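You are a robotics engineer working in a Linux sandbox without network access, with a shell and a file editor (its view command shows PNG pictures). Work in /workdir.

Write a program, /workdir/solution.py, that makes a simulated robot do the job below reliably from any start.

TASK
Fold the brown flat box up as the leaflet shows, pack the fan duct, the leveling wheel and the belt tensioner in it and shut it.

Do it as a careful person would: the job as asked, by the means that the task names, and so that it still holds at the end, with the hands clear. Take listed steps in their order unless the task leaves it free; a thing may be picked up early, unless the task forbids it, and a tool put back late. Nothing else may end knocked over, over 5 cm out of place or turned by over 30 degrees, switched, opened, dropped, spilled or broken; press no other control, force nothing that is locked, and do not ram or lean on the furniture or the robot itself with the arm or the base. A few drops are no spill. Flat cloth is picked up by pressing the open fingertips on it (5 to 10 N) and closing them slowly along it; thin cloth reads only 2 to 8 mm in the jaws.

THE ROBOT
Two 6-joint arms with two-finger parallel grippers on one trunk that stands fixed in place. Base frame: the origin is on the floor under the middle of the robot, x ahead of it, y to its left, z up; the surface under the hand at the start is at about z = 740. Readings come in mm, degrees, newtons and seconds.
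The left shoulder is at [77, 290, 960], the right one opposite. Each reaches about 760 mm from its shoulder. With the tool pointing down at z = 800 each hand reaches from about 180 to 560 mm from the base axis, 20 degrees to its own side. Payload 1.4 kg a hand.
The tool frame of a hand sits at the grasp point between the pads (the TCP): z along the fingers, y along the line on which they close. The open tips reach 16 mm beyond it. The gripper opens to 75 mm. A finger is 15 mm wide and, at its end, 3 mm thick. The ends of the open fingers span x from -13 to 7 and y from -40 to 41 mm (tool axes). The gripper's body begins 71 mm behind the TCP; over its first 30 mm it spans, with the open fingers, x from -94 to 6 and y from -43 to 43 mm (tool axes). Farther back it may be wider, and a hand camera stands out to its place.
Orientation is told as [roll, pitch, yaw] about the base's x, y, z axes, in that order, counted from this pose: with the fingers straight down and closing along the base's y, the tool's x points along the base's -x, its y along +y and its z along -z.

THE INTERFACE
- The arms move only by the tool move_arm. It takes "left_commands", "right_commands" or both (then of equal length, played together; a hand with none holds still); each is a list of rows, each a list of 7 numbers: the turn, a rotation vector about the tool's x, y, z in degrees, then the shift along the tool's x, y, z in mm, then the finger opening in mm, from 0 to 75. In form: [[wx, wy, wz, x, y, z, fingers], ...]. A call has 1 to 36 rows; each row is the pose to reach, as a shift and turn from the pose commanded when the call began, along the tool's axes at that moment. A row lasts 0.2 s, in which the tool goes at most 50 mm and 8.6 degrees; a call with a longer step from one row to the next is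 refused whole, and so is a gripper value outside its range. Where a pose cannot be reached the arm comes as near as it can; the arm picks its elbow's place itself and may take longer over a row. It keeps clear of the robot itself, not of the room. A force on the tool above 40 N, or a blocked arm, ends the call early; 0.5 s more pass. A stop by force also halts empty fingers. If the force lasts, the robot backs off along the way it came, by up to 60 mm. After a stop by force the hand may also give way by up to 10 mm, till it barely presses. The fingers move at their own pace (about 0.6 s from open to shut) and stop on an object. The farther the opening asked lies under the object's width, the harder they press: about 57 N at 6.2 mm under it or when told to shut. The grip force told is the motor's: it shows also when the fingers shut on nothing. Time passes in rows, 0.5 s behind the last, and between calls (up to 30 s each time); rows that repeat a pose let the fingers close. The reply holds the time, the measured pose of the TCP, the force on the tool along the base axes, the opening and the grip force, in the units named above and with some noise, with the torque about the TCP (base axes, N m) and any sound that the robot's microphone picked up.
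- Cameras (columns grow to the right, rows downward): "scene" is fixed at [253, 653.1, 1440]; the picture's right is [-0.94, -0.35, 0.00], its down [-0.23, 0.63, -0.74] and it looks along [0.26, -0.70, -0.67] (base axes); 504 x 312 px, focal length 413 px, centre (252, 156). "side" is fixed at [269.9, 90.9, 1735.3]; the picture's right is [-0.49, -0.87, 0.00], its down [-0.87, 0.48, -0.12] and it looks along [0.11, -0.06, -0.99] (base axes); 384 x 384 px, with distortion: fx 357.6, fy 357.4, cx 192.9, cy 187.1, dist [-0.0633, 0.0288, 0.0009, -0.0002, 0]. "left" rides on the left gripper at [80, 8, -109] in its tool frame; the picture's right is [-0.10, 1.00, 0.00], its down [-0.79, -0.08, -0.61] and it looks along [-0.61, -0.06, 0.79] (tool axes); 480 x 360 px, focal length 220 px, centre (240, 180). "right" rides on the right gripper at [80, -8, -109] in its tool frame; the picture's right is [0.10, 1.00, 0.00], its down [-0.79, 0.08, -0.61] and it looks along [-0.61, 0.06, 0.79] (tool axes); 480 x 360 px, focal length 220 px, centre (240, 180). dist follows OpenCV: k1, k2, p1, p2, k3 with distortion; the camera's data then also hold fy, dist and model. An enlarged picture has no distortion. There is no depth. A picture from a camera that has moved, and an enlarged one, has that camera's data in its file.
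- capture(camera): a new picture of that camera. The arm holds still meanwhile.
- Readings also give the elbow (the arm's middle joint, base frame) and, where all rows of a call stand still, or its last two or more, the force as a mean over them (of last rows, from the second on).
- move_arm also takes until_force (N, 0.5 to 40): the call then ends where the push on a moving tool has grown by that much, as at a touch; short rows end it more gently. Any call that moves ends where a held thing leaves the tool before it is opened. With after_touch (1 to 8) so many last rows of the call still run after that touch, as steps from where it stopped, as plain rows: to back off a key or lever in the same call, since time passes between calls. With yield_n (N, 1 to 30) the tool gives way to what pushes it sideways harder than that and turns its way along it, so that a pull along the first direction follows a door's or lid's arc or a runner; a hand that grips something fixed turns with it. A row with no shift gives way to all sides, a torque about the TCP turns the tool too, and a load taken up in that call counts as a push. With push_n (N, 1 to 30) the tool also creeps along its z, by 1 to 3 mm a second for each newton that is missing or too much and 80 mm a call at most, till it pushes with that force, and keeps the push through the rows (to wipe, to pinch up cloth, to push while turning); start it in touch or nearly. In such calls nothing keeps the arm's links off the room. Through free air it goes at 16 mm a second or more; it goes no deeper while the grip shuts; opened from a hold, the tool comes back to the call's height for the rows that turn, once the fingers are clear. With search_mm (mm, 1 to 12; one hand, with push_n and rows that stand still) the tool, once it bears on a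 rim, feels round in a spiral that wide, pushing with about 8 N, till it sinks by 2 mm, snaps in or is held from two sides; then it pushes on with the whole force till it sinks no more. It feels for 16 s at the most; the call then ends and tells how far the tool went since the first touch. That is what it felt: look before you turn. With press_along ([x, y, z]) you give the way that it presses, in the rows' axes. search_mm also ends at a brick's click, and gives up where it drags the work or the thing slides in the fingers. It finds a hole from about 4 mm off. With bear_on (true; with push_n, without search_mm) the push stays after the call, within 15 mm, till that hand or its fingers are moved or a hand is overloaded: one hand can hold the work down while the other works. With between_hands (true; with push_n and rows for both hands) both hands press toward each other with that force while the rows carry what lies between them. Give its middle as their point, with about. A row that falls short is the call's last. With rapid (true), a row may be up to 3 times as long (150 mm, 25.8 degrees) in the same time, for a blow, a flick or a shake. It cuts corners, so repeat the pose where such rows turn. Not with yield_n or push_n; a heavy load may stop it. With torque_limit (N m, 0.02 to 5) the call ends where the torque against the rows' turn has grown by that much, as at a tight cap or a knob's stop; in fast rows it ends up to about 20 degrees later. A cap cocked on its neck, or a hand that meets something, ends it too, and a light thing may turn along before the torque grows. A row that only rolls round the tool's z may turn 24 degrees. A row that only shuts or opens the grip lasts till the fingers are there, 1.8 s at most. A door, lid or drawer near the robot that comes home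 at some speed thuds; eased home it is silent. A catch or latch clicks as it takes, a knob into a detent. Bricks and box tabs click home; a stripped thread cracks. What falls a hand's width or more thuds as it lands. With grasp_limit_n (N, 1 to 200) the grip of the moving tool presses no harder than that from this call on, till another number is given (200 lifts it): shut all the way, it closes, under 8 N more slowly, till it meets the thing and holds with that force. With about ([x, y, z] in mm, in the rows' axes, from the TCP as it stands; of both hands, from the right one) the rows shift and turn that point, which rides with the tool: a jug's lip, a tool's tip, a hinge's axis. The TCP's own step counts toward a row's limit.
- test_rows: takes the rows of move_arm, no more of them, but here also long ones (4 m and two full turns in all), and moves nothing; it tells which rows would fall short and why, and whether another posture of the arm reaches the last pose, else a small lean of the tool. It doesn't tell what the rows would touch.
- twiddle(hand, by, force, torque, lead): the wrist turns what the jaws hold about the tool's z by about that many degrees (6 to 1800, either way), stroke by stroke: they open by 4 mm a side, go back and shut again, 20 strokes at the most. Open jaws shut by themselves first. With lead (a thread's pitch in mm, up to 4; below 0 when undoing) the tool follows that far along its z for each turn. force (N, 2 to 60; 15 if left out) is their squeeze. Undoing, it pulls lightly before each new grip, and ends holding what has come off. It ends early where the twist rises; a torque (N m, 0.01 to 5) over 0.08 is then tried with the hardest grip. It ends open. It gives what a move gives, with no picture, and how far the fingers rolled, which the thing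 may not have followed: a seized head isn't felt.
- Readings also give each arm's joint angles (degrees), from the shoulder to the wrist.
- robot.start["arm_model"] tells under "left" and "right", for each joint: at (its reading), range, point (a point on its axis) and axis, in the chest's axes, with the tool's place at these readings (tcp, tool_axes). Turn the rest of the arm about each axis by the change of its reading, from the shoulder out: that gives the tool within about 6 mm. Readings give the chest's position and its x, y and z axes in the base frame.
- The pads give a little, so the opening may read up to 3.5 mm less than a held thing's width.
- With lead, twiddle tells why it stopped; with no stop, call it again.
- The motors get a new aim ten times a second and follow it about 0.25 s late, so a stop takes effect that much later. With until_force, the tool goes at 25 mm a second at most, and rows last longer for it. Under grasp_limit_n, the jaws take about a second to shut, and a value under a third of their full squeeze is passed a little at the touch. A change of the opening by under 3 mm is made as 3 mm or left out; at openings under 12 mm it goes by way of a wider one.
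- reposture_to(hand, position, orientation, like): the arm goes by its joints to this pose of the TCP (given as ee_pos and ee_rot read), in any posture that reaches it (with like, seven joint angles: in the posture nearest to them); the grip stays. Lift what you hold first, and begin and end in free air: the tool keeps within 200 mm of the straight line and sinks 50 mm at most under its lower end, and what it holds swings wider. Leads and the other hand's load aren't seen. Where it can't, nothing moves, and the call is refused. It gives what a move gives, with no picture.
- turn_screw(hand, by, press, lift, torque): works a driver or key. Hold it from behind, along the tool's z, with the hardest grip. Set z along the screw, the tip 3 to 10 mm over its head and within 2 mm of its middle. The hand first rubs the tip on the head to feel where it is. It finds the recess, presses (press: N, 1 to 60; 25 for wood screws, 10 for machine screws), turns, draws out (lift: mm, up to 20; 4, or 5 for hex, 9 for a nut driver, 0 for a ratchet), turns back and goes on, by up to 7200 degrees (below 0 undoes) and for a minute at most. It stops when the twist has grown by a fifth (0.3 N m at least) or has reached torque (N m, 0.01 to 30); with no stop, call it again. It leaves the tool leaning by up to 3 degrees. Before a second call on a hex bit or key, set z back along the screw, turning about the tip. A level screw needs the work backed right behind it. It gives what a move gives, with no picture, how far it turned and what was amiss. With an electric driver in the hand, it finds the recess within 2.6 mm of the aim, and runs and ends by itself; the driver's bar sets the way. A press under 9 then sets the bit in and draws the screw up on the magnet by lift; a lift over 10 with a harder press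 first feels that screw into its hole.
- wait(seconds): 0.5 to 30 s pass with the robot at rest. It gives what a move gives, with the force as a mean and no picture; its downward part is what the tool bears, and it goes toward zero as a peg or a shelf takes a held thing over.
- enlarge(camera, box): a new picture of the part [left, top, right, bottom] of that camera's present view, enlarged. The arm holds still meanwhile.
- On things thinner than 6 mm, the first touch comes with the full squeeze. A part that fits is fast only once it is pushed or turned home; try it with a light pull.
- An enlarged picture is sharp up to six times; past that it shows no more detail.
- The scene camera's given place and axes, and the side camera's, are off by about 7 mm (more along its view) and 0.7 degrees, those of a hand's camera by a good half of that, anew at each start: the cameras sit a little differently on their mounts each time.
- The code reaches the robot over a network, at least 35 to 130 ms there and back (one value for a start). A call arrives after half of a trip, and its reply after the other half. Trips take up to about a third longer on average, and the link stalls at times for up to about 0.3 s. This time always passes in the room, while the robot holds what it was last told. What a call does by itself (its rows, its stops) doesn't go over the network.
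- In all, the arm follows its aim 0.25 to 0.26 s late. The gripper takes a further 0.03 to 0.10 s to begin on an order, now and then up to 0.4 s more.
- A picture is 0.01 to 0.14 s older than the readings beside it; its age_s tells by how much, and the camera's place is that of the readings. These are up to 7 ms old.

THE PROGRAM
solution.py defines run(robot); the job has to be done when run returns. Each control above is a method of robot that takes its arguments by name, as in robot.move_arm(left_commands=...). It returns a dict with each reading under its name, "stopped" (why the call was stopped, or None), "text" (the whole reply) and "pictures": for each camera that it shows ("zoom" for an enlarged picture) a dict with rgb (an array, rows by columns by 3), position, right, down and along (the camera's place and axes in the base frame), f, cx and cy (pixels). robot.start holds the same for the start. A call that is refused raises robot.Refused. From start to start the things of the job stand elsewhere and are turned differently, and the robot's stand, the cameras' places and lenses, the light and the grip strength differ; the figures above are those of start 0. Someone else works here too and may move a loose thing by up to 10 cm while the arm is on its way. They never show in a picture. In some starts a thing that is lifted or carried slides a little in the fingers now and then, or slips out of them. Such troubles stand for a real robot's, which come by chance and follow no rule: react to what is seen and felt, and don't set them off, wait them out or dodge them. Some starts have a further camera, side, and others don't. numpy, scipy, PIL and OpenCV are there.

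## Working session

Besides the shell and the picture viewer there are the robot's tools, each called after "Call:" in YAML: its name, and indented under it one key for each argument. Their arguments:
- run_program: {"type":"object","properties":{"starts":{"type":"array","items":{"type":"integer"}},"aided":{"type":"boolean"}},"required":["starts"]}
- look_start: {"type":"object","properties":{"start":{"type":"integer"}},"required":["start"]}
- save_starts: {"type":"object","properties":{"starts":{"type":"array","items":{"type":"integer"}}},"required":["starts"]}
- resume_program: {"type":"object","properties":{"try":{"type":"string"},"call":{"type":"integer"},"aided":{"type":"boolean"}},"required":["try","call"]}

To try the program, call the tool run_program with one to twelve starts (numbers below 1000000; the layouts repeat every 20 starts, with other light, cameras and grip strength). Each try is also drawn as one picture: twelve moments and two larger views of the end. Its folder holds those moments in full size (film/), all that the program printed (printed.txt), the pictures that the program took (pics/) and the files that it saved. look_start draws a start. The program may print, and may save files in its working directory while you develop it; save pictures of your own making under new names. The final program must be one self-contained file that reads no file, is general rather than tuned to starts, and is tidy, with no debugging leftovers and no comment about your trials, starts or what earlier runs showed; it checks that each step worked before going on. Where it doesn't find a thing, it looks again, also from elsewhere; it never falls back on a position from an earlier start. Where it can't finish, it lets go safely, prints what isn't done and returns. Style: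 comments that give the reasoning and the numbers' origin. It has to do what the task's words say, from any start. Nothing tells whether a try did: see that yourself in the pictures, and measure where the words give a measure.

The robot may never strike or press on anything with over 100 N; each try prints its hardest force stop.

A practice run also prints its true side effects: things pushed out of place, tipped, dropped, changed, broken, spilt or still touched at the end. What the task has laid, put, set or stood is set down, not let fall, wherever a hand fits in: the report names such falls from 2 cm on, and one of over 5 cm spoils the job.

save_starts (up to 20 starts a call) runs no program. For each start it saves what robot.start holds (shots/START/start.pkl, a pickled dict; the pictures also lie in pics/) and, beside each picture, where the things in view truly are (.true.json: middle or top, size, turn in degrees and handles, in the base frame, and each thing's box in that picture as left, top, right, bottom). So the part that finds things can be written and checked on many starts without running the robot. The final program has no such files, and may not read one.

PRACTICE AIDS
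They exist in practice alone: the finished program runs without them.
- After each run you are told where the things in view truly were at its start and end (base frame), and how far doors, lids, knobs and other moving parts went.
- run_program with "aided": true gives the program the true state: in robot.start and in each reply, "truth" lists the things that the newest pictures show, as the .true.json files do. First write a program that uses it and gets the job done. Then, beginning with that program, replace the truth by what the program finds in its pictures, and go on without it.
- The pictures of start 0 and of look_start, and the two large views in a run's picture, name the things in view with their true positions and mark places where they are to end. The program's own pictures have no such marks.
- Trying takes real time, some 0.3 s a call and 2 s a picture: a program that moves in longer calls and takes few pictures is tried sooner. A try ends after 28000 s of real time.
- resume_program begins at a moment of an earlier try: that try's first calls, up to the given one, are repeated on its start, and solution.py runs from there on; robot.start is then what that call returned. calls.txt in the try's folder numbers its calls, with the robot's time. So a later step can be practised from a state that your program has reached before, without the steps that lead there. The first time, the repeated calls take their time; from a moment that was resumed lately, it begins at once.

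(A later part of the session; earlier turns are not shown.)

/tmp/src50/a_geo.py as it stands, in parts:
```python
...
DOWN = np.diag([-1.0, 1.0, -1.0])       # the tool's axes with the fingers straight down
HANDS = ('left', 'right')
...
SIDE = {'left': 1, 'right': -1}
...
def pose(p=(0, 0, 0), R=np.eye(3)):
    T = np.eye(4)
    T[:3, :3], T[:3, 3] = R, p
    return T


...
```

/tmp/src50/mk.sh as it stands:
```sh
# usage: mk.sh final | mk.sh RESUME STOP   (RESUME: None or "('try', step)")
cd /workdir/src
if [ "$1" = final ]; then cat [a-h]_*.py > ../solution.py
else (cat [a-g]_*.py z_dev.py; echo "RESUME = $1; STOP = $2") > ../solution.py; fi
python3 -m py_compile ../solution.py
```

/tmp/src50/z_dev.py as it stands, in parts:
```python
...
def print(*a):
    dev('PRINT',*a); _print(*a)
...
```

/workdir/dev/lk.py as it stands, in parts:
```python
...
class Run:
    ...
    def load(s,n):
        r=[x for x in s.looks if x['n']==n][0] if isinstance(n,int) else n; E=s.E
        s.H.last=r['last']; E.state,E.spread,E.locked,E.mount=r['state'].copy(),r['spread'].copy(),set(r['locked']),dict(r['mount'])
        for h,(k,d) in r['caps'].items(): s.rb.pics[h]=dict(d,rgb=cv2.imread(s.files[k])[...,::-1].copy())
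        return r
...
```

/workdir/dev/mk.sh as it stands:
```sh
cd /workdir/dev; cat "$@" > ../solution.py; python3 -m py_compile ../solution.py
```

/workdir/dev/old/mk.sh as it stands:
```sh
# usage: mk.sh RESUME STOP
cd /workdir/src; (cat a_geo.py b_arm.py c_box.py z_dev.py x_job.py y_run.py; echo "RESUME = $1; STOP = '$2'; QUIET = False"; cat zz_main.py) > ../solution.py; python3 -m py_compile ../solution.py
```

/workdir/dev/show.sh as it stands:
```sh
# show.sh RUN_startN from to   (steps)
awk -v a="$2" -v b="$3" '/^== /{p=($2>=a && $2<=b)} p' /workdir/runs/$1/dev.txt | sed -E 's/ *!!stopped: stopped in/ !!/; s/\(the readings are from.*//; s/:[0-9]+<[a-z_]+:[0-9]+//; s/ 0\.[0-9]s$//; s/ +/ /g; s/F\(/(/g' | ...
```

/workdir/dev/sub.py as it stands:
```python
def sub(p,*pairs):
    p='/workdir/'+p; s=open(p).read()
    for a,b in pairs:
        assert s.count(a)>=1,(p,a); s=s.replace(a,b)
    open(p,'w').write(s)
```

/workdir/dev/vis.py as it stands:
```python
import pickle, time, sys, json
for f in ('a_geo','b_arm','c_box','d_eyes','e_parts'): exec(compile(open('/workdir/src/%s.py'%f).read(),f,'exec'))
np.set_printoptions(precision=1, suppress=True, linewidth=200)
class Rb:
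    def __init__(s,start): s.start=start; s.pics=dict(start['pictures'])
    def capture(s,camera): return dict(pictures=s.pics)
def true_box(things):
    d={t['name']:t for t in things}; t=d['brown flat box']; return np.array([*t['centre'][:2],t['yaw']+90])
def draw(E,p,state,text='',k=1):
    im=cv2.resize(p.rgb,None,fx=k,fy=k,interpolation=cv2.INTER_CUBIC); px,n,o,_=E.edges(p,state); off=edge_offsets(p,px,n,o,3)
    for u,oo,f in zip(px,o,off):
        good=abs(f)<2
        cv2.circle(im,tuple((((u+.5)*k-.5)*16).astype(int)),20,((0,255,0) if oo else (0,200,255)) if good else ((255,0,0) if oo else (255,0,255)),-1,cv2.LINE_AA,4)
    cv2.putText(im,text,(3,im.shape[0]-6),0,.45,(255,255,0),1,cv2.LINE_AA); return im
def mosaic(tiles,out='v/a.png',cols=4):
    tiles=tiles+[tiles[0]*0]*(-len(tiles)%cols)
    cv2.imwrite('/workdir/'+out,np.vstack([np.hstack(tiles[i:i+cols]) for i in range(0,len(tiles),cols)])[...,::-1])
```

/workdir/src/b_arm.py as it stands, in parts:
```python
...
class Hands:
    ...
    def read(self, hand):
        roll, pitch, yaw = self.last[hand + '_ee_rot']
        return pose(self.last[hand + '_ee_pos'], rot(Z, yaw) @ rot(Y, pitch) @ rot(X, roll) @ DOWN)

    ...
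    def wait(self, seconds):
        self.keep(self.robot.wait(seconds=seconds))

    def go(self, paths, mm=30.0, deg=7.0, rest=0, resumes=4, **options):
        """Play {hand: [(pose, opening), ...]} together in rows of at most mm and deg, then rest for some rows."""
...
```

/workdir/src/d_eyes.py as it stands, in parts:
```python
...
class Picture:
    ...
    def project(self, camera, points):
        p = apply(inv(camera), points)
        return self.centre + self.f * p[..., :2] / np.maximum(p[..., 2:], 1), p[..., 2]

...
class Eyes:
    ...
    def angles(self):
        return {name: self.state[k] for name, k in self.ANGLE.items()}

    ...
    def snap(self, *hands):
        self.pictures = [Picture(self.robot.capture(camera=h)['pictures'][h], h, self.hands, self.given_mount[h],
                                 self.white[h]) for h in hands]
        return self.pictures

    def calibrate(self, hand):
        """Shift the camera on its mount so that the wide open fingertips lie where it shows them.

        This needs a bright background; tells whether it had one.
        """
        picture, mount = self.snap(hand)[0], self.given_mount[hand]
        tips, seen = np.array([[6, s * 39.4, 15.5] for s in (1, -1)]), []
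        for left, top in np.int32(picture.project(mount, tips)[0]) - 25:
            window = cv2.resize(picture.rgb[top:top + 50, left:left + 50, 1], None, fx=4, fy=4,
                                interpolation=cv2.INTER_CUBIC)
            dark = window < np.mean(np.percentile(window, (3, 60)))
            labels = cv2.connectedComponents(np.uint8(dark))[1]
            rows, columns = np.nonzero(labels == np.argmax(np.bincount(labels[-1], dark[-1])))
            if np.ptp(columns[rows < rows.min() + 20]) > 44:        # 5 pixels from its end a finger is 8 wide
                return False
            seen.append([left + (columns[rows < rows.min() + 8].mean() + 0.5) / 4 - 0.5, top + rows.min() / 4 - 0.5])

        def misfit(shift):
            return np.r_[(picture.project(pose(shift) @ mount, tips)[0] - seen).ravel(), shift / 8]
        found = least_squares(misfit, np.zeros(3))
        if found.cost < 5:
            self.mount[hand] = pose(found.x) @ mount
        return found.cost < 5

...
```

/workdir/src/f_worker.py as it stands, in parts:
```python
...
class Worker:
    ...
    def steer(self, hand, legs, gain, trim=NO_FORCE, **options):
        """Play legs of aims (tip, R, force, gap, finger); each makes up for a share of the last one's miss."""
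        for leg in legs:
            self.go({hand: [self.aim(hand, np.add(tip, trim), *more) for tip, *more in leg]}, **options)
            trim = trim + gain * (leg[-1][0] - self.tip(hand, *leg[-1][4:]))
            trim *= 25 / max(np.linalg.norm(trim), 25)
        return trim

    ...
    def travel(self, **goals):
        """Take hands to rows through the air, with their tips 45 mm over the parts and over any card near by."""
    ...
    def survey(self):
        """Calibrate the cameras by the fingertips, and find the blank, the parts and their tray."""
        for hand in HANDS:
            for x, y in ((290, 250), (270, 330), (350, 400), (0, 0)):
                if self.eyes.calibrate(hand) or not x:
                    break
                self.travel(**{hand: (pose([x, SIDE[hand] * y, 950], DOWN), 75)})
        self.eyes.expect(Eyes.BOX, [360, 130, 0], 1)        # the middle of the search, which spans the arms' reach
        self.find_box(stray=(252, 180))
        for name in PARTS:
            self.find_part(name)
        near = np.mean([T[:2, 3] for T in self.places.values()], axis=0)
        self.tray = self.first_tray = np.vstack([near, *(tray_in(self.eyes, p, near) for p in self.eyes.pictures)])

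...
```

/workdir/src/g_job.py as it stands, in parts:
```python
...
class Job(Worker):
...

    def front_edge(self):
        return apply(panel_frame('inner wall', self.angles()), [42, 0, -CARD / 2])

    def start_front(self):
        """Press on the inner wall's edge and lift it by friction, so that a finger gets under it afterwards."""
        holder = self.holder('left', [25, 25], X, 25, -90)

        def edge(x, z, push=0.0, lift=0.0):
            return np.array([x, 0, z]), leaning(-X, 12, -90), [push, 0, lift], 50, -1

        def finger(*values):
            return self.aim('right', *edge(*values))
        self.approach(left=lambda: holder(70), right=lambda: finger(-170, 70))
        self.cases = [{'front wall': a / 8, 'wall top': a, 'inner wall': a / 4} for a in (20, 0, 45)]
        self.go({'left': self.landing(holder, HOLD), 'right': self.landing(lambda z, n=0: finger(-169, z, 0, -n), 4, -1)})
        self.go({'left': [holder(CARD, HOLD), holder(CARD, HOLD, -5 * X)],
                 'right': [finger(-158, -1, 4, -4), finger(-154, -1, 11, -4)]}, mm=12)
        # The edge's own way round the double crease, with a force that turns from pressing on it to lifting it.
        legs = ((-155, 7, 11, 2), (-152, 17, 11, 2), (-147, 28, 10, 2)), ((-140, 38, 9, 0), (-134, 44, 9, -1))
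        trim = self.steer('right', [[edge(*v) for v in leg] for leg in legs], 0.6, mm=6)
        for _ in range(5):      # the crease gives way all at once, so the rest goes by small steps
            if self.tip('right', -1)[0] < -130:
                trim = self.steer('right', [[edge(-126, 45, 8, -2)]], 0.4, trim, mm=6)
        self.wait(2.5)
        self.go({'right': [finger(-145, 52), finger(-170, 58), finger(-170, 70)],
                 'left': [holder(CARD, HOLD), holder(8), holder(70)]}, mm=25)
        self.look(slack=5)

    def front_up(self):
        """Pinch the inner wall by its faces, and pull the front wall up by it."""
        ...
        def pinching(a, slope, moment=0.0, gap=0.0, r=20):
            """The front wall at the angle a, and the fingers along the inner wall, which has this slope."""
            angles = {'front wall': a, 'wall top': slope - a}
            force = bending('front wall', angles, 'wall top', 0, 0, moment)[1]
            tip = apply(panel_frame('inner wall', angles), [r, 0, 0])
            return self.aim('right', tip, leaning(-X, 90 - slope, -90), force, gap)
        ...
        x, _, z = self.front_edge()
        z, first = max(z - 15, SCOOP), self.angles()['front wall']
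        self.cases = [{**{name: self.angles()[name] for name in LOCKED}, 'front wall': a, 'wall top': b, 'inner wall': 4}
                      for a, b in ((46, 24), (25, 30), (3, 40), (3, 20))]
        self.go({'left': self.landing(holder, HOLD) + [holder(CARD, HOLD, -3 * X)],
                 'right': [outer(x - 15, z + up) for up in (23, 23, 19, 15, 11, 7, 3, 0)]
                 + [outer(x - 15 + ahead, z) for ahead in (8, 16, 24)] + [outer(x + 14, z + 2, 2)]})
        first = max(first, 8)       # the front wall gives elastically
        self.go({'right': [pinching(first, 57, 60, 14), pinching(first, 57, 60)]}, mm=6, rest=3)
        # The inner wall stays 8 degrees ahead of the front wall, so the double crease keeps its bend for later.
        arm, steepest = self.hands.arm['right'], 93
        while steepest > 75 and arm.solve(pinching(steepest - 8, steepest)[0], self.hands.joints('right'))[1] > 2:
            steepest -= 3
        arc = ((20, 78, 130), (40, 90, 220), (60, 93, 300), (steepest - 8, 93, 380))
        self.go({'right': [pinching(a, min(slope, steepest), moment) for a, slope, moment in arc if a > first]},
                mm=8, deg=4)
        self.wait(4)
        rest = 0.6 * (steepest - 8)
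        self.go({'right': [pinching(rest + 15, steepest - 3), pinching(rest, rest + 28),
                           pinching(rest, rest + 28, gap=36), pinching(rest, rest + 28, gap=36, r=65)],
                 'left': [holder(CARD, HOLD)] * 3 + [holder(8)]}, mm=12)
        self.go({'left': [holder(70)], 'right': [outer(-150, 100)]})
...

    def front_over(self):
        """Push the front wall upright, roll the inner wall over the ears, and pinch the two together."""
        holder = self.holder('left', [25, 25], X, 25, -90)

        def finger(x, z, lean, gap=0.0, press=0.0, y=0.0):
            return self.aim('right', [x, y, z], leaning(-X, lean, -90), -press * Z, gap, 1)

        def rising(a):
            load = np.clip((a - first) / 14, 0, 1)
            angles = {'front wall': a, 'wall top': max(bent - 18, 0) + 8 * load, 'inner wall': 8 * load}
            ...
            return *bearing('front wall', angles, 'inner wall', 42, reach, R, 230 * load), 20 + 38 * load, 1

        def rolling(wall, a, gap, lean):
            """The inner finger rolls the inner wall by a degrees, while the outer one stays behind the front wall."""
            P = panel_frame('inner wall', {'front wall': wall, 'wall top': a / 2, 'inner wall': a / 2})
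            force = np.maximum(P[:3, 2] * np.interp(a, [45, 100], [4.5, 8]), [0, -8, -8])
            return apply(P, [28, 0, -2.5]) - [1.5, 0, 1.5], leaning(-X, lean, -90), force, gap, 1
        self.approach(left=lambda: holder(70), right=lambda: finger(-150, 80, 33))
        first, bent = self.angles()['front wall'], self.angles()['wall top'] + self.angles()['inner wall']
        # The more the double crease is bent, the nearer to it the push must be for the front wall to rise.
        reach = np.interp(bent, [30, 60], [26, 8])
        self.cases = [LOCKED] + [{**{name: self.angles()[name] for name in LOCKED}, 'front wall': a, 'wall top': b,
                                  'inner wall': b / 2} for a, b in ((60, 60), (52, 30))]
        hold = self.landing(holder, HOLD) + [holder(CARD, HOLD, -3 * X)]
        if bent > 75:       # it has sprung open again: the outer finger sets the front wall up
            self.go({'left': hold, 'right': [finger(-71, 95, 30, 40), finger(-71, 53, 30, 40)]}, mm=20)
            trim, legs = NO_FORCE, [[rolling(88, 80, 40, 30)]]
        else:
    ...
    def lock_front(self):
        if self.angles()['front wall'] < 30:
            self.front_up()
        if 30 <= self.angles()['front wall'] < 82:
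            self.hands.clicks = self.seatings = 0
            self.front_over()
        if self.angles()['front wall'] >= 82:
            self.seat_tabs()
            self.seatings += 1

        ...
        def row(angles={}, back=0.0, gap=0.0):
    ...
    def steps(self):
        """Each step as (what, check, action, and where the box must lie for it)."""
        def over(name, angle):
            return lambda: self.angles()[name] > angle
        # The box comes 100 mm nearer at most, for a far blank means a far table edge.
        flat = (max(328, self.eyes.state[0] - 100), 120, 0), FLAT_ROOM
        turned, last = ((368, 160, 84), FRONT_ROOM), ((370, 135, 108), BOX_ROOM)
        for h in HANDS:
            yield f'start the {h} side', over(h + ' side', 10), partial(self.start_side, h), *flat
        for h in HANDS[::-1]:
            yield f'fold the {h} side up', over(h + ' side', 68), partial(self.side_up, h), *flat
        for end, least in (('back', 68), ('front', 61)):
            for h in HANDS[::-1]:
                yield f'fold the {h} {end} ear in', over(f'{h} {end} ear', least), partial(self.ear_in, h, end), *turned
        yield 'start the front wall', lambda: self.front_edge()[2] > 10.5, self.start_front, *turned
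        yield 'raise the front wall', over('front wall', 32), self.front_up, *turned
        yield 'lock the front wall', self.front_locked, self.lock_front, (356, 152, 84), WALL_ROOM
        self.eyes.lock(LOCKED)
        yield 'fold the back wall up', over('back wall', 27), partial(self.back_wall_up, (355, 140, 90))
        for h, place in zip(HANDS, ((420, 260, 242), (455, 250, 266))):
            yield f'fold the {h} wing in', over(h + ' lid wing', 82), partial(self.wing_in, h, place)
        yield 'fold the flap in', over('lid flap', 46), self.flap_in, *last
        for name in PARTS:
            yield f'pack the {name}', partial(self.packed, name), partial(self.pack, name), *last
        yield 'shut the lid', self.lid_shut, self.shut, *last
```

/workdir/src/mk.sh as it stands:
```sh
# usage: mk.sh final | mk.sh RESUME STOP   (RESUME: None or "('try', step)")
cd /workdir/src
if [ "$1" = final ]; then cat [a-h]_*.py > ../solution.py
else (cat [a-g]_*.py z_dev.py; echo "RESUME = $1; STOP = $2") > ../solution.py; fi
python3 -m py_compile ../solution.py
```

```bash
cd /workdir; for s in 056_start2 056_start9 056_start16 056_start18 057_start1 057_start7 057_start4 057_start8 057_start17 057_start19; do echo "#### $s"; sh dev/show.sh $s 18 18 150 | grep -E "shut:15(38|5|6[0-5])|PRINT" | grep -v "The box is"| cut -d' ' -f3- ; done; ls runs/057_start8 runs/057_start8/film; grep -n -i "someone\|moved" runs/057_start8/*.txt | head
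```

```text
#### 056_start2
shut:1554 R(-63 -1 52) g56 (1 -4 20) | box(361 145 105 0) LF 102 LID 82
shut:1556 L(-18 -53 68) g0 (6 1 9) | box(361 144 105 0)
shut:1560 R(-104 2 84) g56 (-0 3 0) | box(362 144 105 0) LID 90 LF 89 BW 87 wheel(387 182 752 67 0)
shut:1563 L(-27 -54 45) g0 (3 2 8) | LID 95 LF 84
shut:1563 L(-27 -54 44) g0 (1 0 14) 
shut:1564 L(-27 -54 44) g0 (1 1 13) R(-104 2 84) g56 (0 -2 -0) 
shut:1565 L(-19 -49 89) g0 (-1 -6 -2) | box(361 144 105 0)
#### 056_start9
shut:1554 R(-60 1 51) g54 (-1 -0 17) | box(373 137 107 0) LF 104 LID 81
shut:1556 L(-20 -53 69) g0 (5 2 7) 
shut:1560 R(-105 1 84) g54 (0 1 -1) | box(373 137 107 0) LID 90 LF 88 BW 87
shut:1563 L(-27 -53 45) g0 (2 -1 7) | LID 96 LF 84
shut:1563 L(-27 -53 43) g0 (2 0 14) 
shut:1564 L(-27 -53 43) g0 (2 -0 14) R(-105 1 85) g54 (0 -0 -1) 
shut:1565 L(-19 -49 89) g0 (-0 -1 -1) | box(372 137 107 0)
#### 056_start16
shut:1556 L(-27 -51 56) g0 (1 3 2) | LF 89
shut:1560 R(-103 0 84) g55 (0 -1 -0) | BW 87
shut:1563 L(-27 -51 44) g0 (1 1 6) | LID 95 LF 84
shut:1563 L(-27 -51 42) g0 (3 4 14) 
shut:1564 L(-27 -51 42) g0 (1 -1 12) R(-103 0 84) g55 (1 -2 0) 
shut:1565 L(-20 -49 94) g0 (-2 -4 -3) 
#### 056_start18
shut:1554 R(-61 -1 50) g54 (1 -2 18) | box(369 147 108 0) LF 103 LID 81 duct(329 159 752 108 0) wheel(394 183 752 44 0) tensioner(374 130 752 
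shut:1556 L(-20 -53 67) g0 (5 -7 8) 
shut:1560 R(-105 0 85) g54 (1 -7 -2) | box(370 146 108 0) LID 90 LF 88 BW 87
shut:1563 L(-27 -53 43) g0 (1 0 7) | LID 95 LF 84
shut:1563 L(-27 -52 42) g0 (2 0 12) 
shut:1564 L(-27 -52 42) g0 (2 -0 13) R(-105 1 85) g54 (-0 -1 -0) 
shut:1565 L(-20 -48 89) g0 (-1 -0 -0) | box(369 146 108 0)
#### 057_start1
shut:1538 R(-62 2 47) g55 (-1 1 17) 
shut:1554 L(-16 -50 88) g0 (1 -4 3) | LF 62 LID 65 RBE 90
shut:1556 R(-62 2 51) g55 (-2 1 19) | LF 98 IW 89 LID 60
shut:1558 L(-21 -51 65) g0 (2 -2 7) | box(372 138 107 0) LF 101 WT 92 LID 79
shut:1565 L(-22 -50 65) g0 (5 -2 8) 
#### 057_start7
shut:1538 R(-59 3 47) g54 (-1 2 17) 
shut:1554 L(-12 -50 89) g0 (5 3 5) | IW 89 LID 62
shut:1556 R(-58 0 50) g54 (-1 3 18) | box(373 140 108 1) LF 107 LID 60 duct(333 154 754 108 1)
shut:1558 L(-17 -51 69) g0 (6 -3 11) | box(374 138 107 0) WT 94 IW 86 LID 79 duct(333 153 752 108 0) wheel(399 175 752 63 0) tensioner(382 122
shut:1563 R(-63 -0 50) g54 (1 -3 18) | LF 102 LID 82
shut:1558 L(-18 -51 64) g0 (6 -0 14) 
shut:1565 L(-18 -51 66) g0 (7 4 9) 
#### 057_start4
shut:1538 R(-60 3 46) g54 (0 1 17) 
shut:1554 L(-13 -51 90) g0 (4 3 5) | LID 62 RBE 90
shut:1556 R(-59 1 49) g54 (-4 3 17) | box(375 132 107 1) LF 106 LID 60 wheel(401 167 754 58 1)
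shut:1558 L(-20 -52 95) g0 (9 -2 16) | box(376 131 107 4) WT 95 LF 109 IW 84 duct(335 144 759 108 4) wheel(402 165 758 57 4) tensioner(381 115
shut:1563 R(-61 1 49) g54 (-1 -1 18) | box(376 130 107 0) LF 103 LID 81 duct(335 145 752 107 0) wheel(402 165 752 57 0) tensioner(381 115 752 
shut:1558 L(-20 -53 68) g0 (6 1 14) 
shut:1565 L(-20 -53 69) g0 (6 5 9) 
#### 057_start8
shut:1538 R(-60 5 44) g54 (-0 -0 16) 
shut:1554 L(-15 -51 89) g0 (5 1 4) | box(373 138 108 1) LID 62 RBE 90 duct(330 153 755 109 1) wheel(399 172 754 55 1)
shut:1556 R(-59 1 48) g54 (-2 1 18) | box(374 138 108 1) LF 104 LID 60
shut:1558 L(-16 -52 90) g0 (10 -2 17) | box(374 137 107 2) WT 93 IW 86 tensioner(380 118 753 108 2)
shut:1563 R(-62 1 48) g54 (-2 3 19) | box(374 136 107 0) LID 81 duct(331 151 752 108 0) wheel(400 170 752 54 0) tensioner(380 117 752 107 0)
shut:1558 L(-19 -52 64) g0 (6 -1 14) 
shut:1565 L(-20 -52 66) g0 (6 5 8) 
#### 057_start17
shut:1538 R(-61 2 44) g54 (-1 3 17) 
shut:1554 L(-16 -50 93) g0 (4 8 4) | box(370 139 108 0) LID 63 RBE 90
shut:1556 R(-58 1 49) g54 (-4 6 17) | box(370 139 108 1) LF 104 LID 60
shut:1558 L(-22 -51 73) g0 (7 -1 10) | box(370 138 108 0) LF 106 WT 93 IW 86 LID 78
shut:1563 R(-61 -0 48) g54 (1 -3 18) | box(370 137 108 0) LF 102 LID 83
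shut:1558 L(-21 -51 66) g0 (5 -2 12) 
shut:1565 L(-22 -51 68) g0 (4 -7 6) 
#### 057_start19
shut:1538 R(-60 2 44) g54 (-1 -2 16) 
shut:1554 L(-17 -52 92) g0 (1 -1 3) | box(377 136 109 1) LID 62 RBE 90
shut:1556 R(-58 0 48) g54 (-0 3 18) | box(377 135 108 0) LF 105 LID 59
shut:1558 L(-24 -51 94) g0 (8 1 16) | box(378 134 108 4) WT 95 LF 110 IW 84 duct(339 145 759 108 4) wheel(404 168 758 46 4) tensioner(386 116 
shut:1563 R(-62 -0 48) g54 (1 -3 19) | box(378 133 108 0) LF 104 LID 80 duct(339 145 752 108 0) wheel(404 168 752 46 0) tensioner(386 116 752 
shut:1558 L(-23 -52 68) g0 (5 -1 12) 
shut:1565 L(-24 -52 70) g0 (5 1 7) 
runs/057_start8:
calls.txt
ck_0.pkl
ck_1.pkl
ck_10.pkl
ck_11.pkl
ck_12.pkl
ck_13.pkl
ck_14.pkl
ck_15.pkl
ck_16.pkl
ck_17.pkl
ck_18.pkl
ck_2.pkl
ck_3.pkl
ck_4.pkl
ck_5.pkl
ck_6.pkl
ck_7.pkl
ck_8.pkl
ck_9.pkl
dev.txt
film
film.png
log.pkl
pics
printed.txt
solution.py
start.pkl

runs/057_start8/film:
00_0s.png
01_26s.png
02_57s.png
03_84s.png
04_111s.png
05_142s.png
06_188s.png
07_237s.png
08_296s.png
09_372s.png
10_495s.png
11_611s.png
```

```bash
cd /workdir; cat > /tmp/e1.py <<'EOF'
exec(open('dev/sub.py').read())
sub('src/d_eyes.py',
('''    def calibrate(self, hand):
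        """Shift the camera on its mount so that the wide open fingertips lie where it shows them.

        This needs a bright background; tells whether it had one.
        """
        picture, mount = self.snap(hand)[0], self.given_mount[hand]
        tips, seen = np.array([[6, s * 39.4, 15.5] for s in (1, -1)]), []
''','''    def calibrate(self, pictures):
        """Shift a camera on its mount so that the wide open fingertips lie where it shows them.

        This needs a bright background, so each pixel is the brightest of several views. Tells whether it had one.
        """
        picture, green = pictures[0], np.max([p.rgb[..., 1] for p in pictures], axis=0)
        mount, tips, seen = self.given_mount[picture.hand], np.array([[6, s * 39.4, 15.5] for s in (1, -1)]), []
'''),
('''            window = cv2.resize(picture.rgb[top:top + 50, left:left + 50, 1], None, fx=4, fy=4,
                                interpolation=cv2.INTER_CUBIC)
''','''            window = cv2.resize(green[top:top + 50, left:left + 50], None, fx=4, fy=4, interpolation=cv2.INTER_CUBIC)
'''),
('''            self.mount[hand] = pose(found.x) @ mount''','''            self.mount[picture.hand] = pose(found.x) @ mount'''))
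sub('src/f_worker.py',
('''            for x, y in ((290, 250), (270, 330), (350, 400), (0, 0)):
                if self.eyes.calibrate(hand) or not x:
                    break
                self.travel(**{hand: (pose([x, SIDE[hand] * y, 950], DOWN), 75)})
''','''            views = self.eyes.snap(hand)
            for x, y in ((290, 260), (270, 350), (350, 420), (400, 260)):
                if self.eyes.calibrate(views):
                    break
                self.travel(**{hand: (pose([x, SIDE[hand] * y, 950], DOWN), 75)})
                views = views + self.eyes.snap(hand)
'''))
EOF
python3 /tmp/e1.py
cat > dev/cal2.py <<'EOF'
exec(open('/workdir/dev/lk.py').read())
import os
for name in sorted(os.listdir('/workdir/runs')):
    if name[:3]<'050' or not os.path.exists('/workdir/runs/%s/log.pkl'%name) or not os.path.exists('/workdir/runs/%s/start.pkl'%name): continue
    R=Run(name); log={x['n']:x for x in R.L['log']}
    for h in HANDS:
        ks=[k for k in sorted(R.files) if ('calibrate' in log[k]['who']) and log[k]['kw']['camera']==h]
        views=[]; o=''
        if len(ks)<2: continue
        for k in ks:
            d=json.load(open(R.files[k][:-3]+'json')); d['rgb']=cv2.imread(R.files[k])[...,::-1].copy()
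            R.H.last=log[k]['last']; R.rb.pics[h]=d; views=views+R.E.snap(h)
            ok=R.E.calibrate(views); o+=' %s'%((R.E.mount[h]-R.E.given_mount[h])[:3,3] if ok else 'no')
        print(name,h,o,'was',(R.looks[-1]['mount'][h]-R.E.given_mount[h])[:3,3])
EOF
python3 dev/cal2.py
```

```text
050_start13 right  no [ 1.8 -1.2  1.5] was [ 1.8 -1.2  1.5]
050_start2 left  no [-2.  -1.5  2.8] was [-2.1 -1.5  2.7]
051_start13 right  no [ 1.8 -1.2  1.5] was [ 1.8 -1.2  1.5]
051_start2 left  no [-2.  -1.5  2.8] was [-2.1 -1.5  2.7]
053_start13 right  no [ 1.8 -1.2  1.5] was [ 1.8 -1.2  1.4]
053_start2 left  no [-2.  -1.5  2.8] was [-2.1 -1.5  2.7]
054_start2 left  no [-2.  -1.5  2.8] was [-2.1 -1.5  2.7]
055_start11 right  no [ 1.8  5.  -0.8] was [ 1.8  5.  -0.8]
055_start13 right  no [ 1.8 -1.2  1.5] was [ 1.8 -1.2  1.4]
055_start2 left  no [-2.  -1.5  2.8] was [-2.1 -1.5  2.7]
056_start16 right  no no [-2.1  3.  -1.8] was [-2.1  3.  -1.8]
056_start2 left  no [-2.  -1.5  2.8] was [-2.1 -1.5  2.7]
056_start7 right  no [ 3.5 -2.4 -1.1] [ 3.5 -2.4 -1.2] was [-3.1 -5.   9.3]
057_start14 right  no [-3.6  1.9  8.2] no [-3.9  1.8  8.5] was [0. 0. 0.]
057_start4 left  no [-0.4  2.3 -0.1] was [-0.4  2.3 -0.1]
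057_start4 right  no no was [ 0.4 -1.5 -2.3]
057_start7 right  no [ 3.5 -2.4 -1.2] [ 3.5 -2.4 -1.2] [ 3.7 -2.3 -1.3] was [ 3.7 -2.4 -1.3]
```

```bash
cd /workdir; cat > dev/cal3.py <<'EOF'
exec(open('/workdir/dev/lk.py').read())
tiles=[]
for name,h in (('057_start14','right'),('057_start4','right'),('056_start16','right')):
    R=Run(name); log={x['n']:x for x in R.L['log']}
    ks=[k for k in sorted(R.files) if ('calibrate' in log[k]['who']) and log[k]['kw']['camera']==h]
    views=[]
    for k in ks:
        d=json.load(open(R.files[k][:-3]+'json')); d['rgb']=cv2.imread(R.files[k])[...,::-1].copy()
        R.H.last=log[k]['last']; R.rb.pics[h]=d; views=views+R.E.snap(h)
        green=np.max([p.rgb[...,1] for p in views],axis=0); tips=np.array([[6, s * 39.4, 15.5] for s in (1, -1)]); row=[]
        for l,t in np.int32(views[0].project(R.E.given_mount[h],tips)[0])-25:
            w=cv2.resize(green[t:t+50,l:l+50],None,fx=4,fy=4,interpolation=cv2.INTER_CUBIC); dark=w<np.mean(np.percentile(w,(3,60)))
            w=cv2.cvtColor(w,cv2.COLOR_GRAY2RGB); w[dark,0]=120; row.append(w)
        tiles.append(np.hstack(row[::-1]))
mosaic(tiles,cols=4)
EOF
python3 dev/cal3.py
```

```text
(no output)
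```

View /workdir/v/a.png

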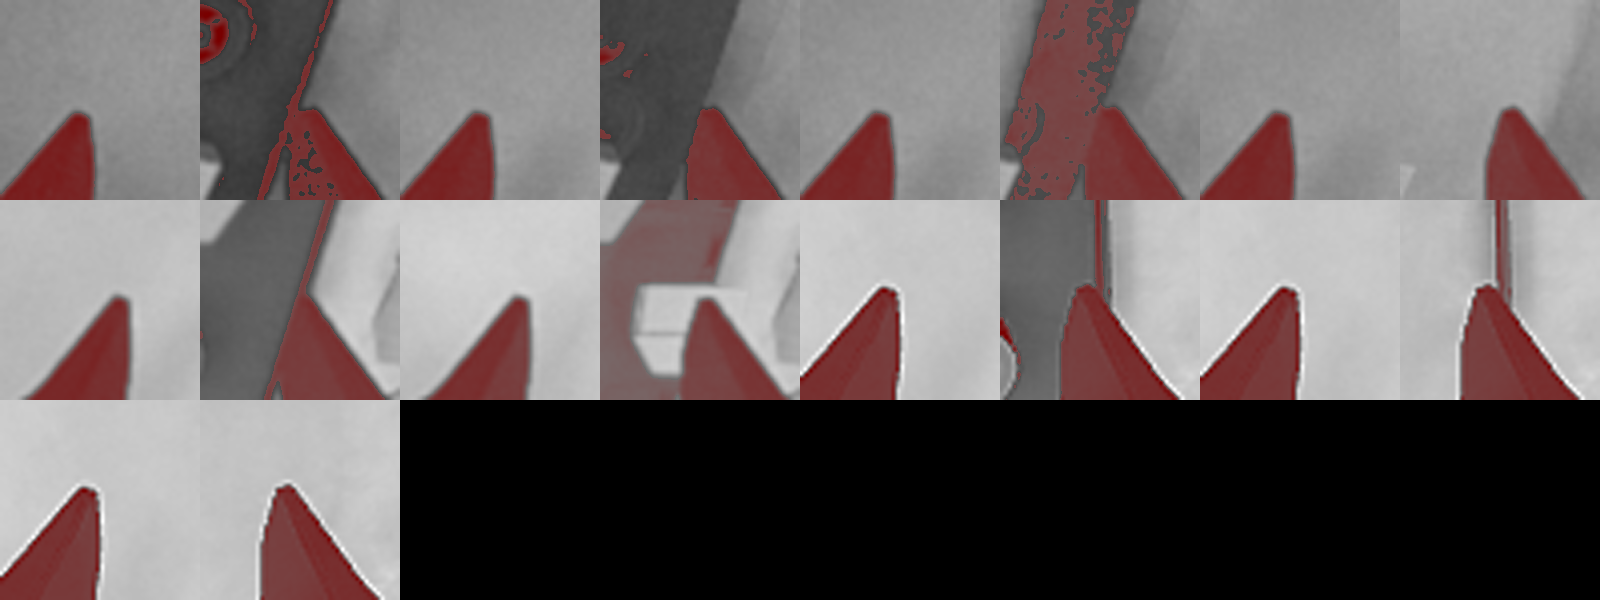

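```bash
cd /workdir; cat > /tmp/e2.py <<'EOF'
exec(open('dev/sub.py').read())
sub('src/g_job.py',
('''                trim = self.steer('right', [[edge(-126, 45, 8, -2)]], 0.4, trim, mm=6)''',
 '''                trim = self.steer('right', [[edge(-126, 41, 8, -2)]], 0.4, trim, mm=6)'''),
('''    def front_edge(self):
''','''    def front_bend(self):
        """The angle of the double crease between the front wall and the inner wall."""
        return self.angles()['wall top'] + self.angles()['inner wall']

    def front_edge(self):
'''),
('''        self.go({'right': [pinching(first, 57, 60, 14), pinching(first, 57, 60)]}, mm=6, rest=3)
''','''        self.go({'right': [pinching(first, 57, 60, 14), pinching(first, 57, 60)]}, mm=6, rest=3)
        if self.front_bend() < 20:      # still too stiff to be rolled later: bend it, with the front wall kept down
            self.go({'right': [pinching(8, 70, -150), pinching(4, 88, -250)]}, mm=6, deg=4)
            self.wait(2)
            first = 8
'''),
('''        first, bent = self.angles()['front wall'], self.angles()['wall top'] + self.angles()['inner wall']
''','''        first, bent = self.angles()['front wall'], self.front_bend()
'''),
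('''        if self.angles()['front wall'] < 30:
            self.front_up()
        if 30 <= self.angles()['front wall'] < 82:
''','''        if not self.front_raised():
            self.front_up()
        if self.front_raised() and self.angles()['front wall'] < 82:
'''),
('''    def front_over(self):
''','''    def front_raised(self):
        return self.angles()['front wall'] > 30 and self.front_bend() > 14

    def front_over(self):
'''),
('''over('front wall', 32), self.front_up''','''self.front_raised, self.front_up'''))
EOF
python3 /tmp/e2.py; grep -n "^== " runs/057_start14/dev.txt; sh dev/show.sh 057_start14 8 9 150 | tail -32
```

```text
12:== 0 start the left side (call 12)
29:== 1 start the right side (call 33)
39:== 2 fold the right side up (call 44)
51:== 3 fold the left side up (call 57)
63:== 4 fold the right back ear in (call 70)
80:== 5 fold the left back ear in (call 89)
90:== 6 fold the right front ear in (call 100)
102:== 7 fold the left front ear in (call 114)
112:== 8 start the front wall (call 125)
152:== 9 raise the front wall (call 169)
162:== 10 lock the front wall (call 180)
145 247 start_front:1238 L(24 26 68) g0 (1 0 -2) R(-147 1 72) g50 (-4 5 -1) 
147 LOOK lr [sc 248 n 251 sh 0.89 su 0] at(366 159 84) err(-2 2 0) FW 1/0 WT -1/1 IW -0/-1
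PRINT start the front wall: not yet
148 249 travel L(24 25 69) g0 (-0 -1 -1) R(-146 2 72) g50 (-1 0 -1) 
150 LOOK lr [sc 264 n 257 sh 0.90 su 0] at(366 159 84) err(-2 2 0)
151 253 start_front:1228 L(27 26 1) g0 (0 -0 24) R(-150 3 -3) g50 (-0 -0 1) 
152 255 start_front:1229 L(25 26 2) g0 (6 -2 23) R(-125 1 1) g51 (-6 -2 -1) 
153 258 steer R(-62 -8 65) g50 (-0 0 -0) | WT 3 IW 1
154 260 steer R(-85 -2 59) g50 (-1 0 -1) 
155 263 start_front:1237 L(24 27 2) g0 (5 -2 23) R(-85 -2 59) g50 (-1 0 -0) | box(368 161 84 0)
156 265 start_front:1238 L(24 29 70) g0 (0 0 -4) R(-147 1 73) g50 (1 0 -2) | box(368 160 84 0)
158 LOOK lr [sc 250 n 250 sh 0.88 su 3] at(366 158 84) err(-2 2 0) FW -2/0 WT 10/3 IW -3/1
PRINT start the front wall: not yet
159 266 travel L(24 28 71) g0 (0 -6 -2) R(-147 1 72) g50 (0 0 -0) 
161 LOOK lr [sc 257 n 254 sh 0.89 su 1] at(366 158 84) err(-2 2 0) WT 8/3
162 271 start_front:1228 L(26 26 1) g0 (1 1 24) R(-150 3 -3) g50 (1 -1 2) 
163 273 start_front:1229 L(24 26 2) g0 (5 -2 22) R(-124 1 1) g51 (-13 4 0) 
164 275 steer R(-103 -0 50) g50 (-7 -0 2) | box(368 161 84 0) IW 14 WT 23 FW 20
165 277 steer R(-90 -3 54) g50 (-6 3 0) | IW 11 FW 33
166 280 start_front:1237 L(24 26 2) g0 (6 -1 23) R(-89 -3 54) g50 (-4 1 0) 
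167 282 start_front:1238 L(23 27 71) g0 (0 -0 -4) R(-147 2 71) g50 (2 -3 -2) | box(368 160 84 0) IW 1 WT 8 FW 14
169 LOOK lr [sc 260 n 257 sh 0.90 su 4] at(366 159 84) err(-2 2 0) FW 13/14 WT 13/8 IW -2/1
== 9 raise the front wall (call 169)
170 284 travel L(1 25 70) g0 (0 1 1) R(-152 0 79) g40 (3 -2 0) 
172 LOOK lr [sc 276 n 266 sh 0.92 su 1] at(366 158 84) err(-3 2 0)
173 289 front_up:1262 L(-1 26 1) g0 (4 -1 22) R(-119 -2 33) g40 (-2 2 0) | box(368 161 84 0) FW 20
174 291 front_up:1266 R(-120 -3 37) g2 (-1 0 -1) | box(368 160 84 0) IW 13 WT 22
175 296 front_up:1272 R(-57 -1 73) g2 (5 -11 -1) | IW -6 WT 3 LS 71 FW 92 LFE 93 RFE 93 RS 69
176 300 front_up:1274 L(-1 27 1) g0 (3 -1 22) R(-58 -1 72) g2 (-3 -4 -1) 
177 305 front_up:1276 L(-2 28 7) g0 (0 -3 -4) R(-109 1 101) g36 (1 1 -1) | IW 1 LFE 72 WT 9 FW 50 RFE 71
178 307 front_up:1279 L(-1 27 67) g0 (-0 0 -1) R(-134 0 110) g39 (2 -3 -1) 
180 LOOK lr [sc 315 n 305 sh 0.93 su 3] at(366 158 84) err(-2 2 0) FW 49/50 WT 12/9 IW -1/1 LS 71/71 LFE 69/72 RS 69/69 RFE 68/71
```

```bash
cd /workdir; python3 - <<'EOF'
import pickle,numpy as np
p='runs/057_start14/ck_9.pkl'; ck=pickle.load(open(p,'rb')); m=ck['E']['mount']['right'].copy(); m[:3,3]+=[-3.9,1.8,8.5]; ck['E']['mount']['right']=m
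ck['E']['spread'][-15:,-15:]+=np.eye(15)*2
pickle.dump(ck,open(p,'wb'))
EOF
sh src/mk.sh "('057_start14', 9)" 10
```

```text
(no output)
```

Call:
resume_program:
  try: "057_start14"
  call: 169
  aided: true

```text
start 14: the program ran to its end; ended at 599 s after 168 calls; force stops 0; side effects: none; picture: runs/058_start14/film.png
truly, at the start (base frame, mm): brown flat box middle [354.0, 60.0, 741.0], turned -93.0 degrees; fan duct middle [324.0, -186.0, 753.0], turned -88.0 degrees; brown flat box inside top [355.0, 60.0, 743.0], turned -93.0 degrees; leveling wheel middle [404.0, -193.0, 753.0], turned -94.0 degrees; belt tensioner middle [483.0, -199.0, 753.0], turned -102.0 degrees; brown flat box front wall middle [266.0, 64.0, 741.0], turned to -0.0 degrees (shut 90.0, open 0.0); brown flat box wall top middle [241.0, 65.0, 741.0], turned to -0.0 degrees (shut 90.0, open 0.0); brown flat box inner wall middle [216.0, 67.0, 741.0], turned to 0.0 degrees (shut 90.0, open 0.0); brown flat box right front ear middle [259.0, -39.0, 741.0], turned to -0.0 degrees (shut 90.0, open 0.0); brown flat box right side middle [349.0, -43.0, 741.0], turned to 0.0 degrees (shut 90.0, open 0.0); brown flat box left front ear middle [268.0, 167.0, 741.0], turned to -0.0 degrees (shut 90.0, open 0.0); brown flat box left side middle [359.0, 163.0, 741.0], turned to 0.0 degrees (shut 90.0, open 0.0); brown flat box back wall middle [442.0, 56.0, 741.0], turned to -0.0 degrees (shut 90.0, open 0.0); brown flat box right back ear middle [437.0, -47.0, 741.0], turned to 0.0 degrees (shut 90.0, open 0.0); spares tray middle [404.0, -193.0, 744.0], turned -94.0 degrees; brown flat box left back ear middle [446.0, 159.0, 741.0], turned to 0.0 degrees (shut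 90.0, open 0.0)
truly, at the end (base frame, mm): brown flat box middle [365.0, 158.0, 741.0], turned -5.0 degrees; fan duct middle [324.0, -186.0, 753.0], turned -88.0 degrees; brown flat box inside top [365.0, 159.0, 743.0], turned -5.0 degrees; leveling wheel middle [404.0, -193.0, 753.0], turned -94.0 degrees; belt tensioner middle [483.0, -199.0, 753.0], turned -102.0 degrees; spares tray middle [404.0, -193.0, 744.0], turned -94.0 degrees; brown flat box left lid wing middle [289.0, 340.0, 746.0], turned to 0.9 degrees (shut 90.0, open 0.0); brown flat box lid flap middle [389.0, 406.0, 748.0], turned to -0.0 degrees (shut 90.0, open 0.0); brown flat box lid middle [381.0, 328.0, 745.0], turned to -0.8 degrees (shut 90.0, open 0.0); brown flat box left back ear middle [310.0, 228.0, 767.0], turned to 86.1 degrees (shut 90.0, open 0.0); brown flat box wall top middle [356.0, 66.0, 780.0], turned to 34.2 degrees (shut 90.0, open 0.0); brown flat box back wall middle [373.0, 246.0, 742.0], turned to 2.6 degrees (shut 90.0, open 0.0); brown flat box inner wall middle [358.0, 86.0, 790.0], turned to 72.2 degrees (shut 90.0, open 0.0); brown flat box right lid wing middle [474.0, 322.0, 747.0], turned to 5.6 degrees (shut 90.0, open 0.0); brown flat box front wall middle [358.0, 79.0, 759.0], turned to 53.8 degrees (shut 90.0, open 0.0); brown flat box left front ear middle [300.0, 96.0, 767.0], turned to 79.9 degrees (shut 90.0, open 0.0)
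truly, parts that move: brown flat box front wall turns from 90 (shut) to 0 (open) degrees: -0 at the start, -0 to 95.5 on the way, 53.8 at the end; brown flat box wall top turns from 90 (shut) to 0 (open) degrees: -0 at the start, -1.7 to 60.5 on the way, 34.2 at the end; brown flat box inner wall turns from 90 (shut) to 0 (open) degrees: 0 at the start, -11 to 123.5 on the way, 72.2 at the end; brown flat box right front ear turns from 90 (shut) to 0 (open) degrees: -0 at the start, -1.5 to 119.6 on the way, 78.9 at the end; brown flat box right side turns from 90 (shut) to 0 (open) degrees: 0 at the start, -0.1 to 135.1 on the way, 78.1 at the end; brown flat box left front ear turns from 90 (shut) to 0 (open) degrees: -0 at the start, -7.8 to 122.4 on the way, 79.9 at the end; brown flat box left side turns from 90 (shut) to 0 (open) degrees: 0 at the start, -0.1 to 138.2 on the way, 79.6 at the end; brown flat box back wall turns from 90 (shut) to 0 (open) degrees: -0 at the start, -0 to 16.6 on the way, 2.6 at the end
lock the front wall: not yet
lock the front wall: not yet
lock the front wall: not yet
lock the front wall: not yet
lock the front wall: not yet
Not done: could not lock the front wall.
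```

```bash
cd /workdir; sh dev/show.sh 058_start14 9 10 165 | head -90
```

```text
== 9 raise the front wall (call 169)
170 284 travel L(-0 26 70) g0 (0 -1 0) R(-152 1 78) g40 (3 -3 -1) 
172 LOOK lr [sc 274 n 265 sh 0.92 su 3] at(366 158 84) err(-2 1 0)
173 286 travel L(0 26 70) g0 (1 -1 0) R(-153 1 82) g40 (-2 2 0) 
175 LOOK lr [sc 236 n 227 sh 0.91 su 1] at(366 158 84) err(-2 1 0)
176 290 front_up:1267 L(1 27 1) g0 (4 -2 21) R(-121 -1 34) g40 (-1 0 -1) | box(368 161 84 0) FW 19
177 292 front_up:1271 R(-121 1 39) g2 (-1 -1 1) | box(368 160 84 0) IW 12 WT 20 FW 23
178 295 front_up:1273 R(-117 0 26) g2 (-4 3 5) | IW 63 WT 24 FW 2
179 297 front_up:1274 L(0 27 1) g0 (3 -1 22) R(-117 0 26) g2 (-2 0 6) 
180 302 front_up:1281 R(-61 1 74) g2 (-4 -2 1) | IW -10 WT 5 FW 94 LS 70 LFE 102 RFE 101 RS 69
181 307 front_up:1283 L(0 28 1) g0 (3 -1 23) R(-61 1 74) g2 (-3 -4 -0) 
182 311 front_up:1285 L(-1 29 8) g0 (1 -5 -3) R(-109 0 100) g36 (-0 -0 -1) | IW 8 WT 10 LFE 73 FW 52 RFE 72
183 313 front_up:1288 L(-1 28 71) g0 (2 1 -1) R(-132 -0 109) g39 (4 -5 -1) 
185 LOOK lr [sc 298 n 283 sh 0.95 su 4] at(366 158 84) err(-2 2 0) FW 51/52 WT 13/10 IW 6/8 LS 71/70 LFE 66/73 RS 70/69 RFE 64/72
== 10 lock the front wall (call 185)
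186 316 travel L(23 26 72) g0 (-1 1 -1) R(-150 -2 82) g0 (-1 1 1) 
188 LOOK lr [sc 287 n 299 sh 0.88 su 2] at(366 158 84) err(-2 2 0) LFE 66/73 RFE 65/72
189 320 front_over L(25 26 2) g0 (3 0 22) R(-145 -3 32) g20 (-1 -0 0) 
190 322 steer R(-105 -1 73) g58 (-2 2 0) | FW 75 RFE 83 LFE 84
191 324 steer R(-92 -2 69) g58 (-4 2 0) | IW 13 WT 13 FW 84 RFE 87 LFE 87
192 325 steer R(-72 -1 62) g58 (-2 1 4) | WT 17 IW 24 FW 94 RFE 101 LFE 100
193 327 steer R(-66 -1 51) g58 (-0 -0 6) | WT 23 IW 40 RFE 107 LS 73 LFE 107 RS 73
194 329 steer R(-66 -1 49) g58 (-2 0 14) | IW 45 FW 96
195 330 steer R(-55 -0 51) g36 (-5 -0 16) | IW 52 RFE 111 LS 75 LFE 111 RS 75
196 332 front_over R(-53 0 53) g33 (-5 -0 16) | IW 56
197 334 front_over R(-53 -0 54) g32 (-3 -0 13) | WT 26
198 337 steer R(-66 -2 42) g58 (2 -1 10) | IW 60 LS 78 RS 78
199 338 steer R(-55 -0 46) g36 (-3 1 13) | WT 28 IW 64
200 340 front_over R(-52 0 49) g30 (-5 1 15) | FW 94 LS 80 RS 80
201 342 front_over R(-52 0 50) g30 (-4 0 12) | WT 30
202 345 steer R(-64 -2 38) g58 (3 -0 7) 
203 346 steer R(-54 -0 42) g36 (-5 3 11) | IW 72 LFE 98 RS 84
204 348 front_over R(-53 1 32) g30 (-3 0 10) | IW 101 FW 91 RFE 92 LFE 92 LS 83
205 350 front_over R(-52 1 29) g30 (-5 1 6) | IW 106
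206 352 front_over R(-83 6 30) g60 (4 -2 -0) | WT 15 IW 56 FW 53 LFE 80 RFE 79 LS 80 RS 78
207 354 front_over L(24 28 69) g0 (-1 -1 -3) R(-85 3 100) g70 (1 -0 -0) 
209 LOOK lr [sc 234 n 253 sh 0.88 su 10] at(366 158 85) err(-3 2 1) FW 49/53 WT 43/15 IW 30/56 LS 79/80 LFE 65/80 RS 79/78 RFE 66/79
PRINT lock the front wall: not yet
210 359 travel L(25 27 69) g0 (1 -0 -1) R(-149 1 79) g0 (0 1 -0) 
212 LOOK lr [sc 278 n 300 sh 0.85 su 2] at(366 157 84) err(-3 2 0) WT 43/15 IW 30/56 LFE 69/80 RFE 72/79
213 364 front_over L(25 26 2) g0 (4 2 24) R(-117 1 37) g20 (-1 1 0) 
214 366 steer R(-79 -3 61) g58 (-2 1 1) | IW 59 FW 69 LS 77 RFE 83 LFE 84 RS 76
215 367 steer R(-77 -3 47) g58 (-2 2 2) | WT 20 IW 78 FW 65
216 368 steer R(-68 -1 45) g58 (-3 0 3) | box(368 160 85 0) FW 75 RFE 96 LFE 89
217 370 steer R(-68 -2 44) g58 (1 -1 4) 
218 371 steer R(-66 -1 43) g58 (-0 0 8) | FW 80 RFE 102 LFE 95
219 373 steer R(-49 -1 40) g37 (-2 1 9) | IW 84 FW 92 RFE 117 LS 83 LFE 104 RS 85
220 375 front_over R(-49 -1 40) g35 (-3 -1 13) | IW 91 WT 14
221 377 front_over R(-49 -1 41) g34 (-2 -1 10) | LFE 102 RS 88
222 379 steer R(-97 11 7) g58 (2 -2 0) | FW 49 IW 53 LFE 78 LS 80 RFE 77 RS 78
223 382 steer R(-68 3 27) g36 (-3 2 0) | box(367 159 85 0) FW 64 LFE 82 RFE 81 LS 77 RS 75
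224 384 front_over R(-70 0 5) g30 (2 -1 5) 
225 386 front_over R(-67 -1 5) g30 (-4 1 1) | FW 68
226 388 front_over R(-75 -2 13) g17 (6 -6 -2) !! row 4 (right hand): the held thing left the tool; the commanded pose is now the measured one | box(367 160 85 0) WT 
227 391 front_over L(25 26 2) g0 (3 1 24) R(-73 -1 12) g16 (-3 1 0) | box(367 161 85 0)
228 397 front_over R(-66 -3 17) g4 (-2 0 2) | FW 85 WT 3 IW 9 RFE 88 LFE 88
229 398 front_over R(-82 -1 18) g60 (2 -2 -0) | WT 10 FW 54 IW 26 RFE 74 LFE 76
230 401 front_over L(26 27 63) g0 (0 -0 -4) R(-81 1 103) g70 (-1 1 0) 
232 LOOK lr [sc 228 n 252 sh 0.88 su 3] at(365 160 85) err(-2 1 0) FW 48/54 WT 27/10 IW 16/26 LS 74/74 LFE 70/76 RS 76/71 RFE 72/74
PRINT lock the front wall: not yet
233 405 travel L(26 26 63) g0 (-1 -1 -0) R(-149 -1 80) g0 (-0 1 1) 
235 LOOK lr [sc 272 n 282 sh 0.89 su 3] at(365 159 85) err(-2 2 0) WT 22/10 IW 20/26 LFE 70/76
236 409 front_over L(28 25 1) g0 (3 -2 25) R(-132 2 40) g20 (-1 1 0) 
237 411 steer R(-89 -2 70) g58 (-3 2 0) | IW 42 WT 14 FW 68 LS 72 RFE 81 LFE 81 RS 70
238 413 steer R(-80 -2 59) g58 (-1 0 1) | IW 58 WT 18
239 414 steer R(-72 -0 56) g58 (-2 1 2) | IW 61 FW 75 RFE 84 LFE 84
240 416 steer R(-65 -0 52) g58 (2 -2 6) | FW 82 RFE 95 LFE 91
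241 417 steer R(-58 -1 45) g58 (-0 0 8) | FW 92 RFE 110 LFE 106 LS 74 RS 73
242 419 steer R(-48 -0 47) g37 (-1 1 10) | IW 69 WT 16 FW 94 RFE 113 LFE 109 RS 76
243 421 front_over R(-46 0 48) g33 (-5 1 16) | IW 72 LS 77
244 423 front_over R(-46 -0 49) g33 (-2 -1 12) | WT 18 RS 78
245 425 steer R(-62 -2 38) g58 (1 -0 6) | WT 21 FW 91 RFE 111 LFE 93
246 427 steer R(-51 -1 43) g37 (-1 2 10) | IW 75 LFE 96 RS 80
247 429 front_over R(-49 1 44) g34 (-5 0 14) | IW 83 WT 17
248 431 front_over R(-50 1 44) g33 (-3 -1 11) | IW 85 LS 79 RS 83
249 434 steer R(-99 12 9) g58 (-4 4 3) | box(367 160 85 0) WT 23 IW 92 FW 28 LFE 69 RFE 68 RS 78
250 436 steer R(-70 -1 23) g36 (-3 1 1) | FW 61 WT 12 IW 44 RFE 78 LFE 78 LS 72 RS 71
251 438 front_over R(-74 -2 6) g31 (-5 1 6) 
252 440 front_over R(-69 -3 8) g30 (-3 1 1) | FW 65
253 442 front_over R(-73 -5 14) g16 (0 -1 1) !! row 4 (right hand): the held thing left the tool; the commanded pose is now the measured one | box(367 164 86 1) IW 3
254 444 front_over L(27 25 1) g0 (4 -2 26) R(-69 -4 13) g16 (2 -1 0) | box(367 164 86 0) FW 71 RFE 82 LFE 82
255 446 front_over R(-65 -6 17) g4 (1 -0 1) | box(367 162 85 0) FW 88 WT -2 IW 11 RFE 88 LFE 89 RS 69
256 447 front_over R(-81 -8 17) g60 (3 -2 -1) | FW 54 WT 7 IW 30 RFE 73 LFE 74
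257 450 front_over L(26 26 64) g0 (1 0 -3) R(-83 -1 99) g70 (0 -1 -1) 
259 LOOK lr [sc 250 n 258 sh 0.88 su 2] at(365 161 85) err(-1 2 0) FW 47/54 WT 29/7 IW 15/30 LS 71/71 LFE 71/74 RS 73/69 RFE 70/73
PRINT lock the front wall: not yet
260 454 travel L(26 25 64) g0 (-0 1 0) R(-148 -1 79) g0 (0 0 -0) 
262 LOOK lr [sc 282 n 280 sh 0.90 su 3] at(365 161 85) err(-1 2 0) WT 24/7 IW 19/30
263 458 front_over L(29 24 1) g0 (3 -0 25) R(-129 -1 38) g20 (-1 1 1) 
264 460 steer R(-90 -3 68) g58 (-2 3 -0) | IW 45 WT 10 FW 70 LS 70 RFE 81 LFE 82
```

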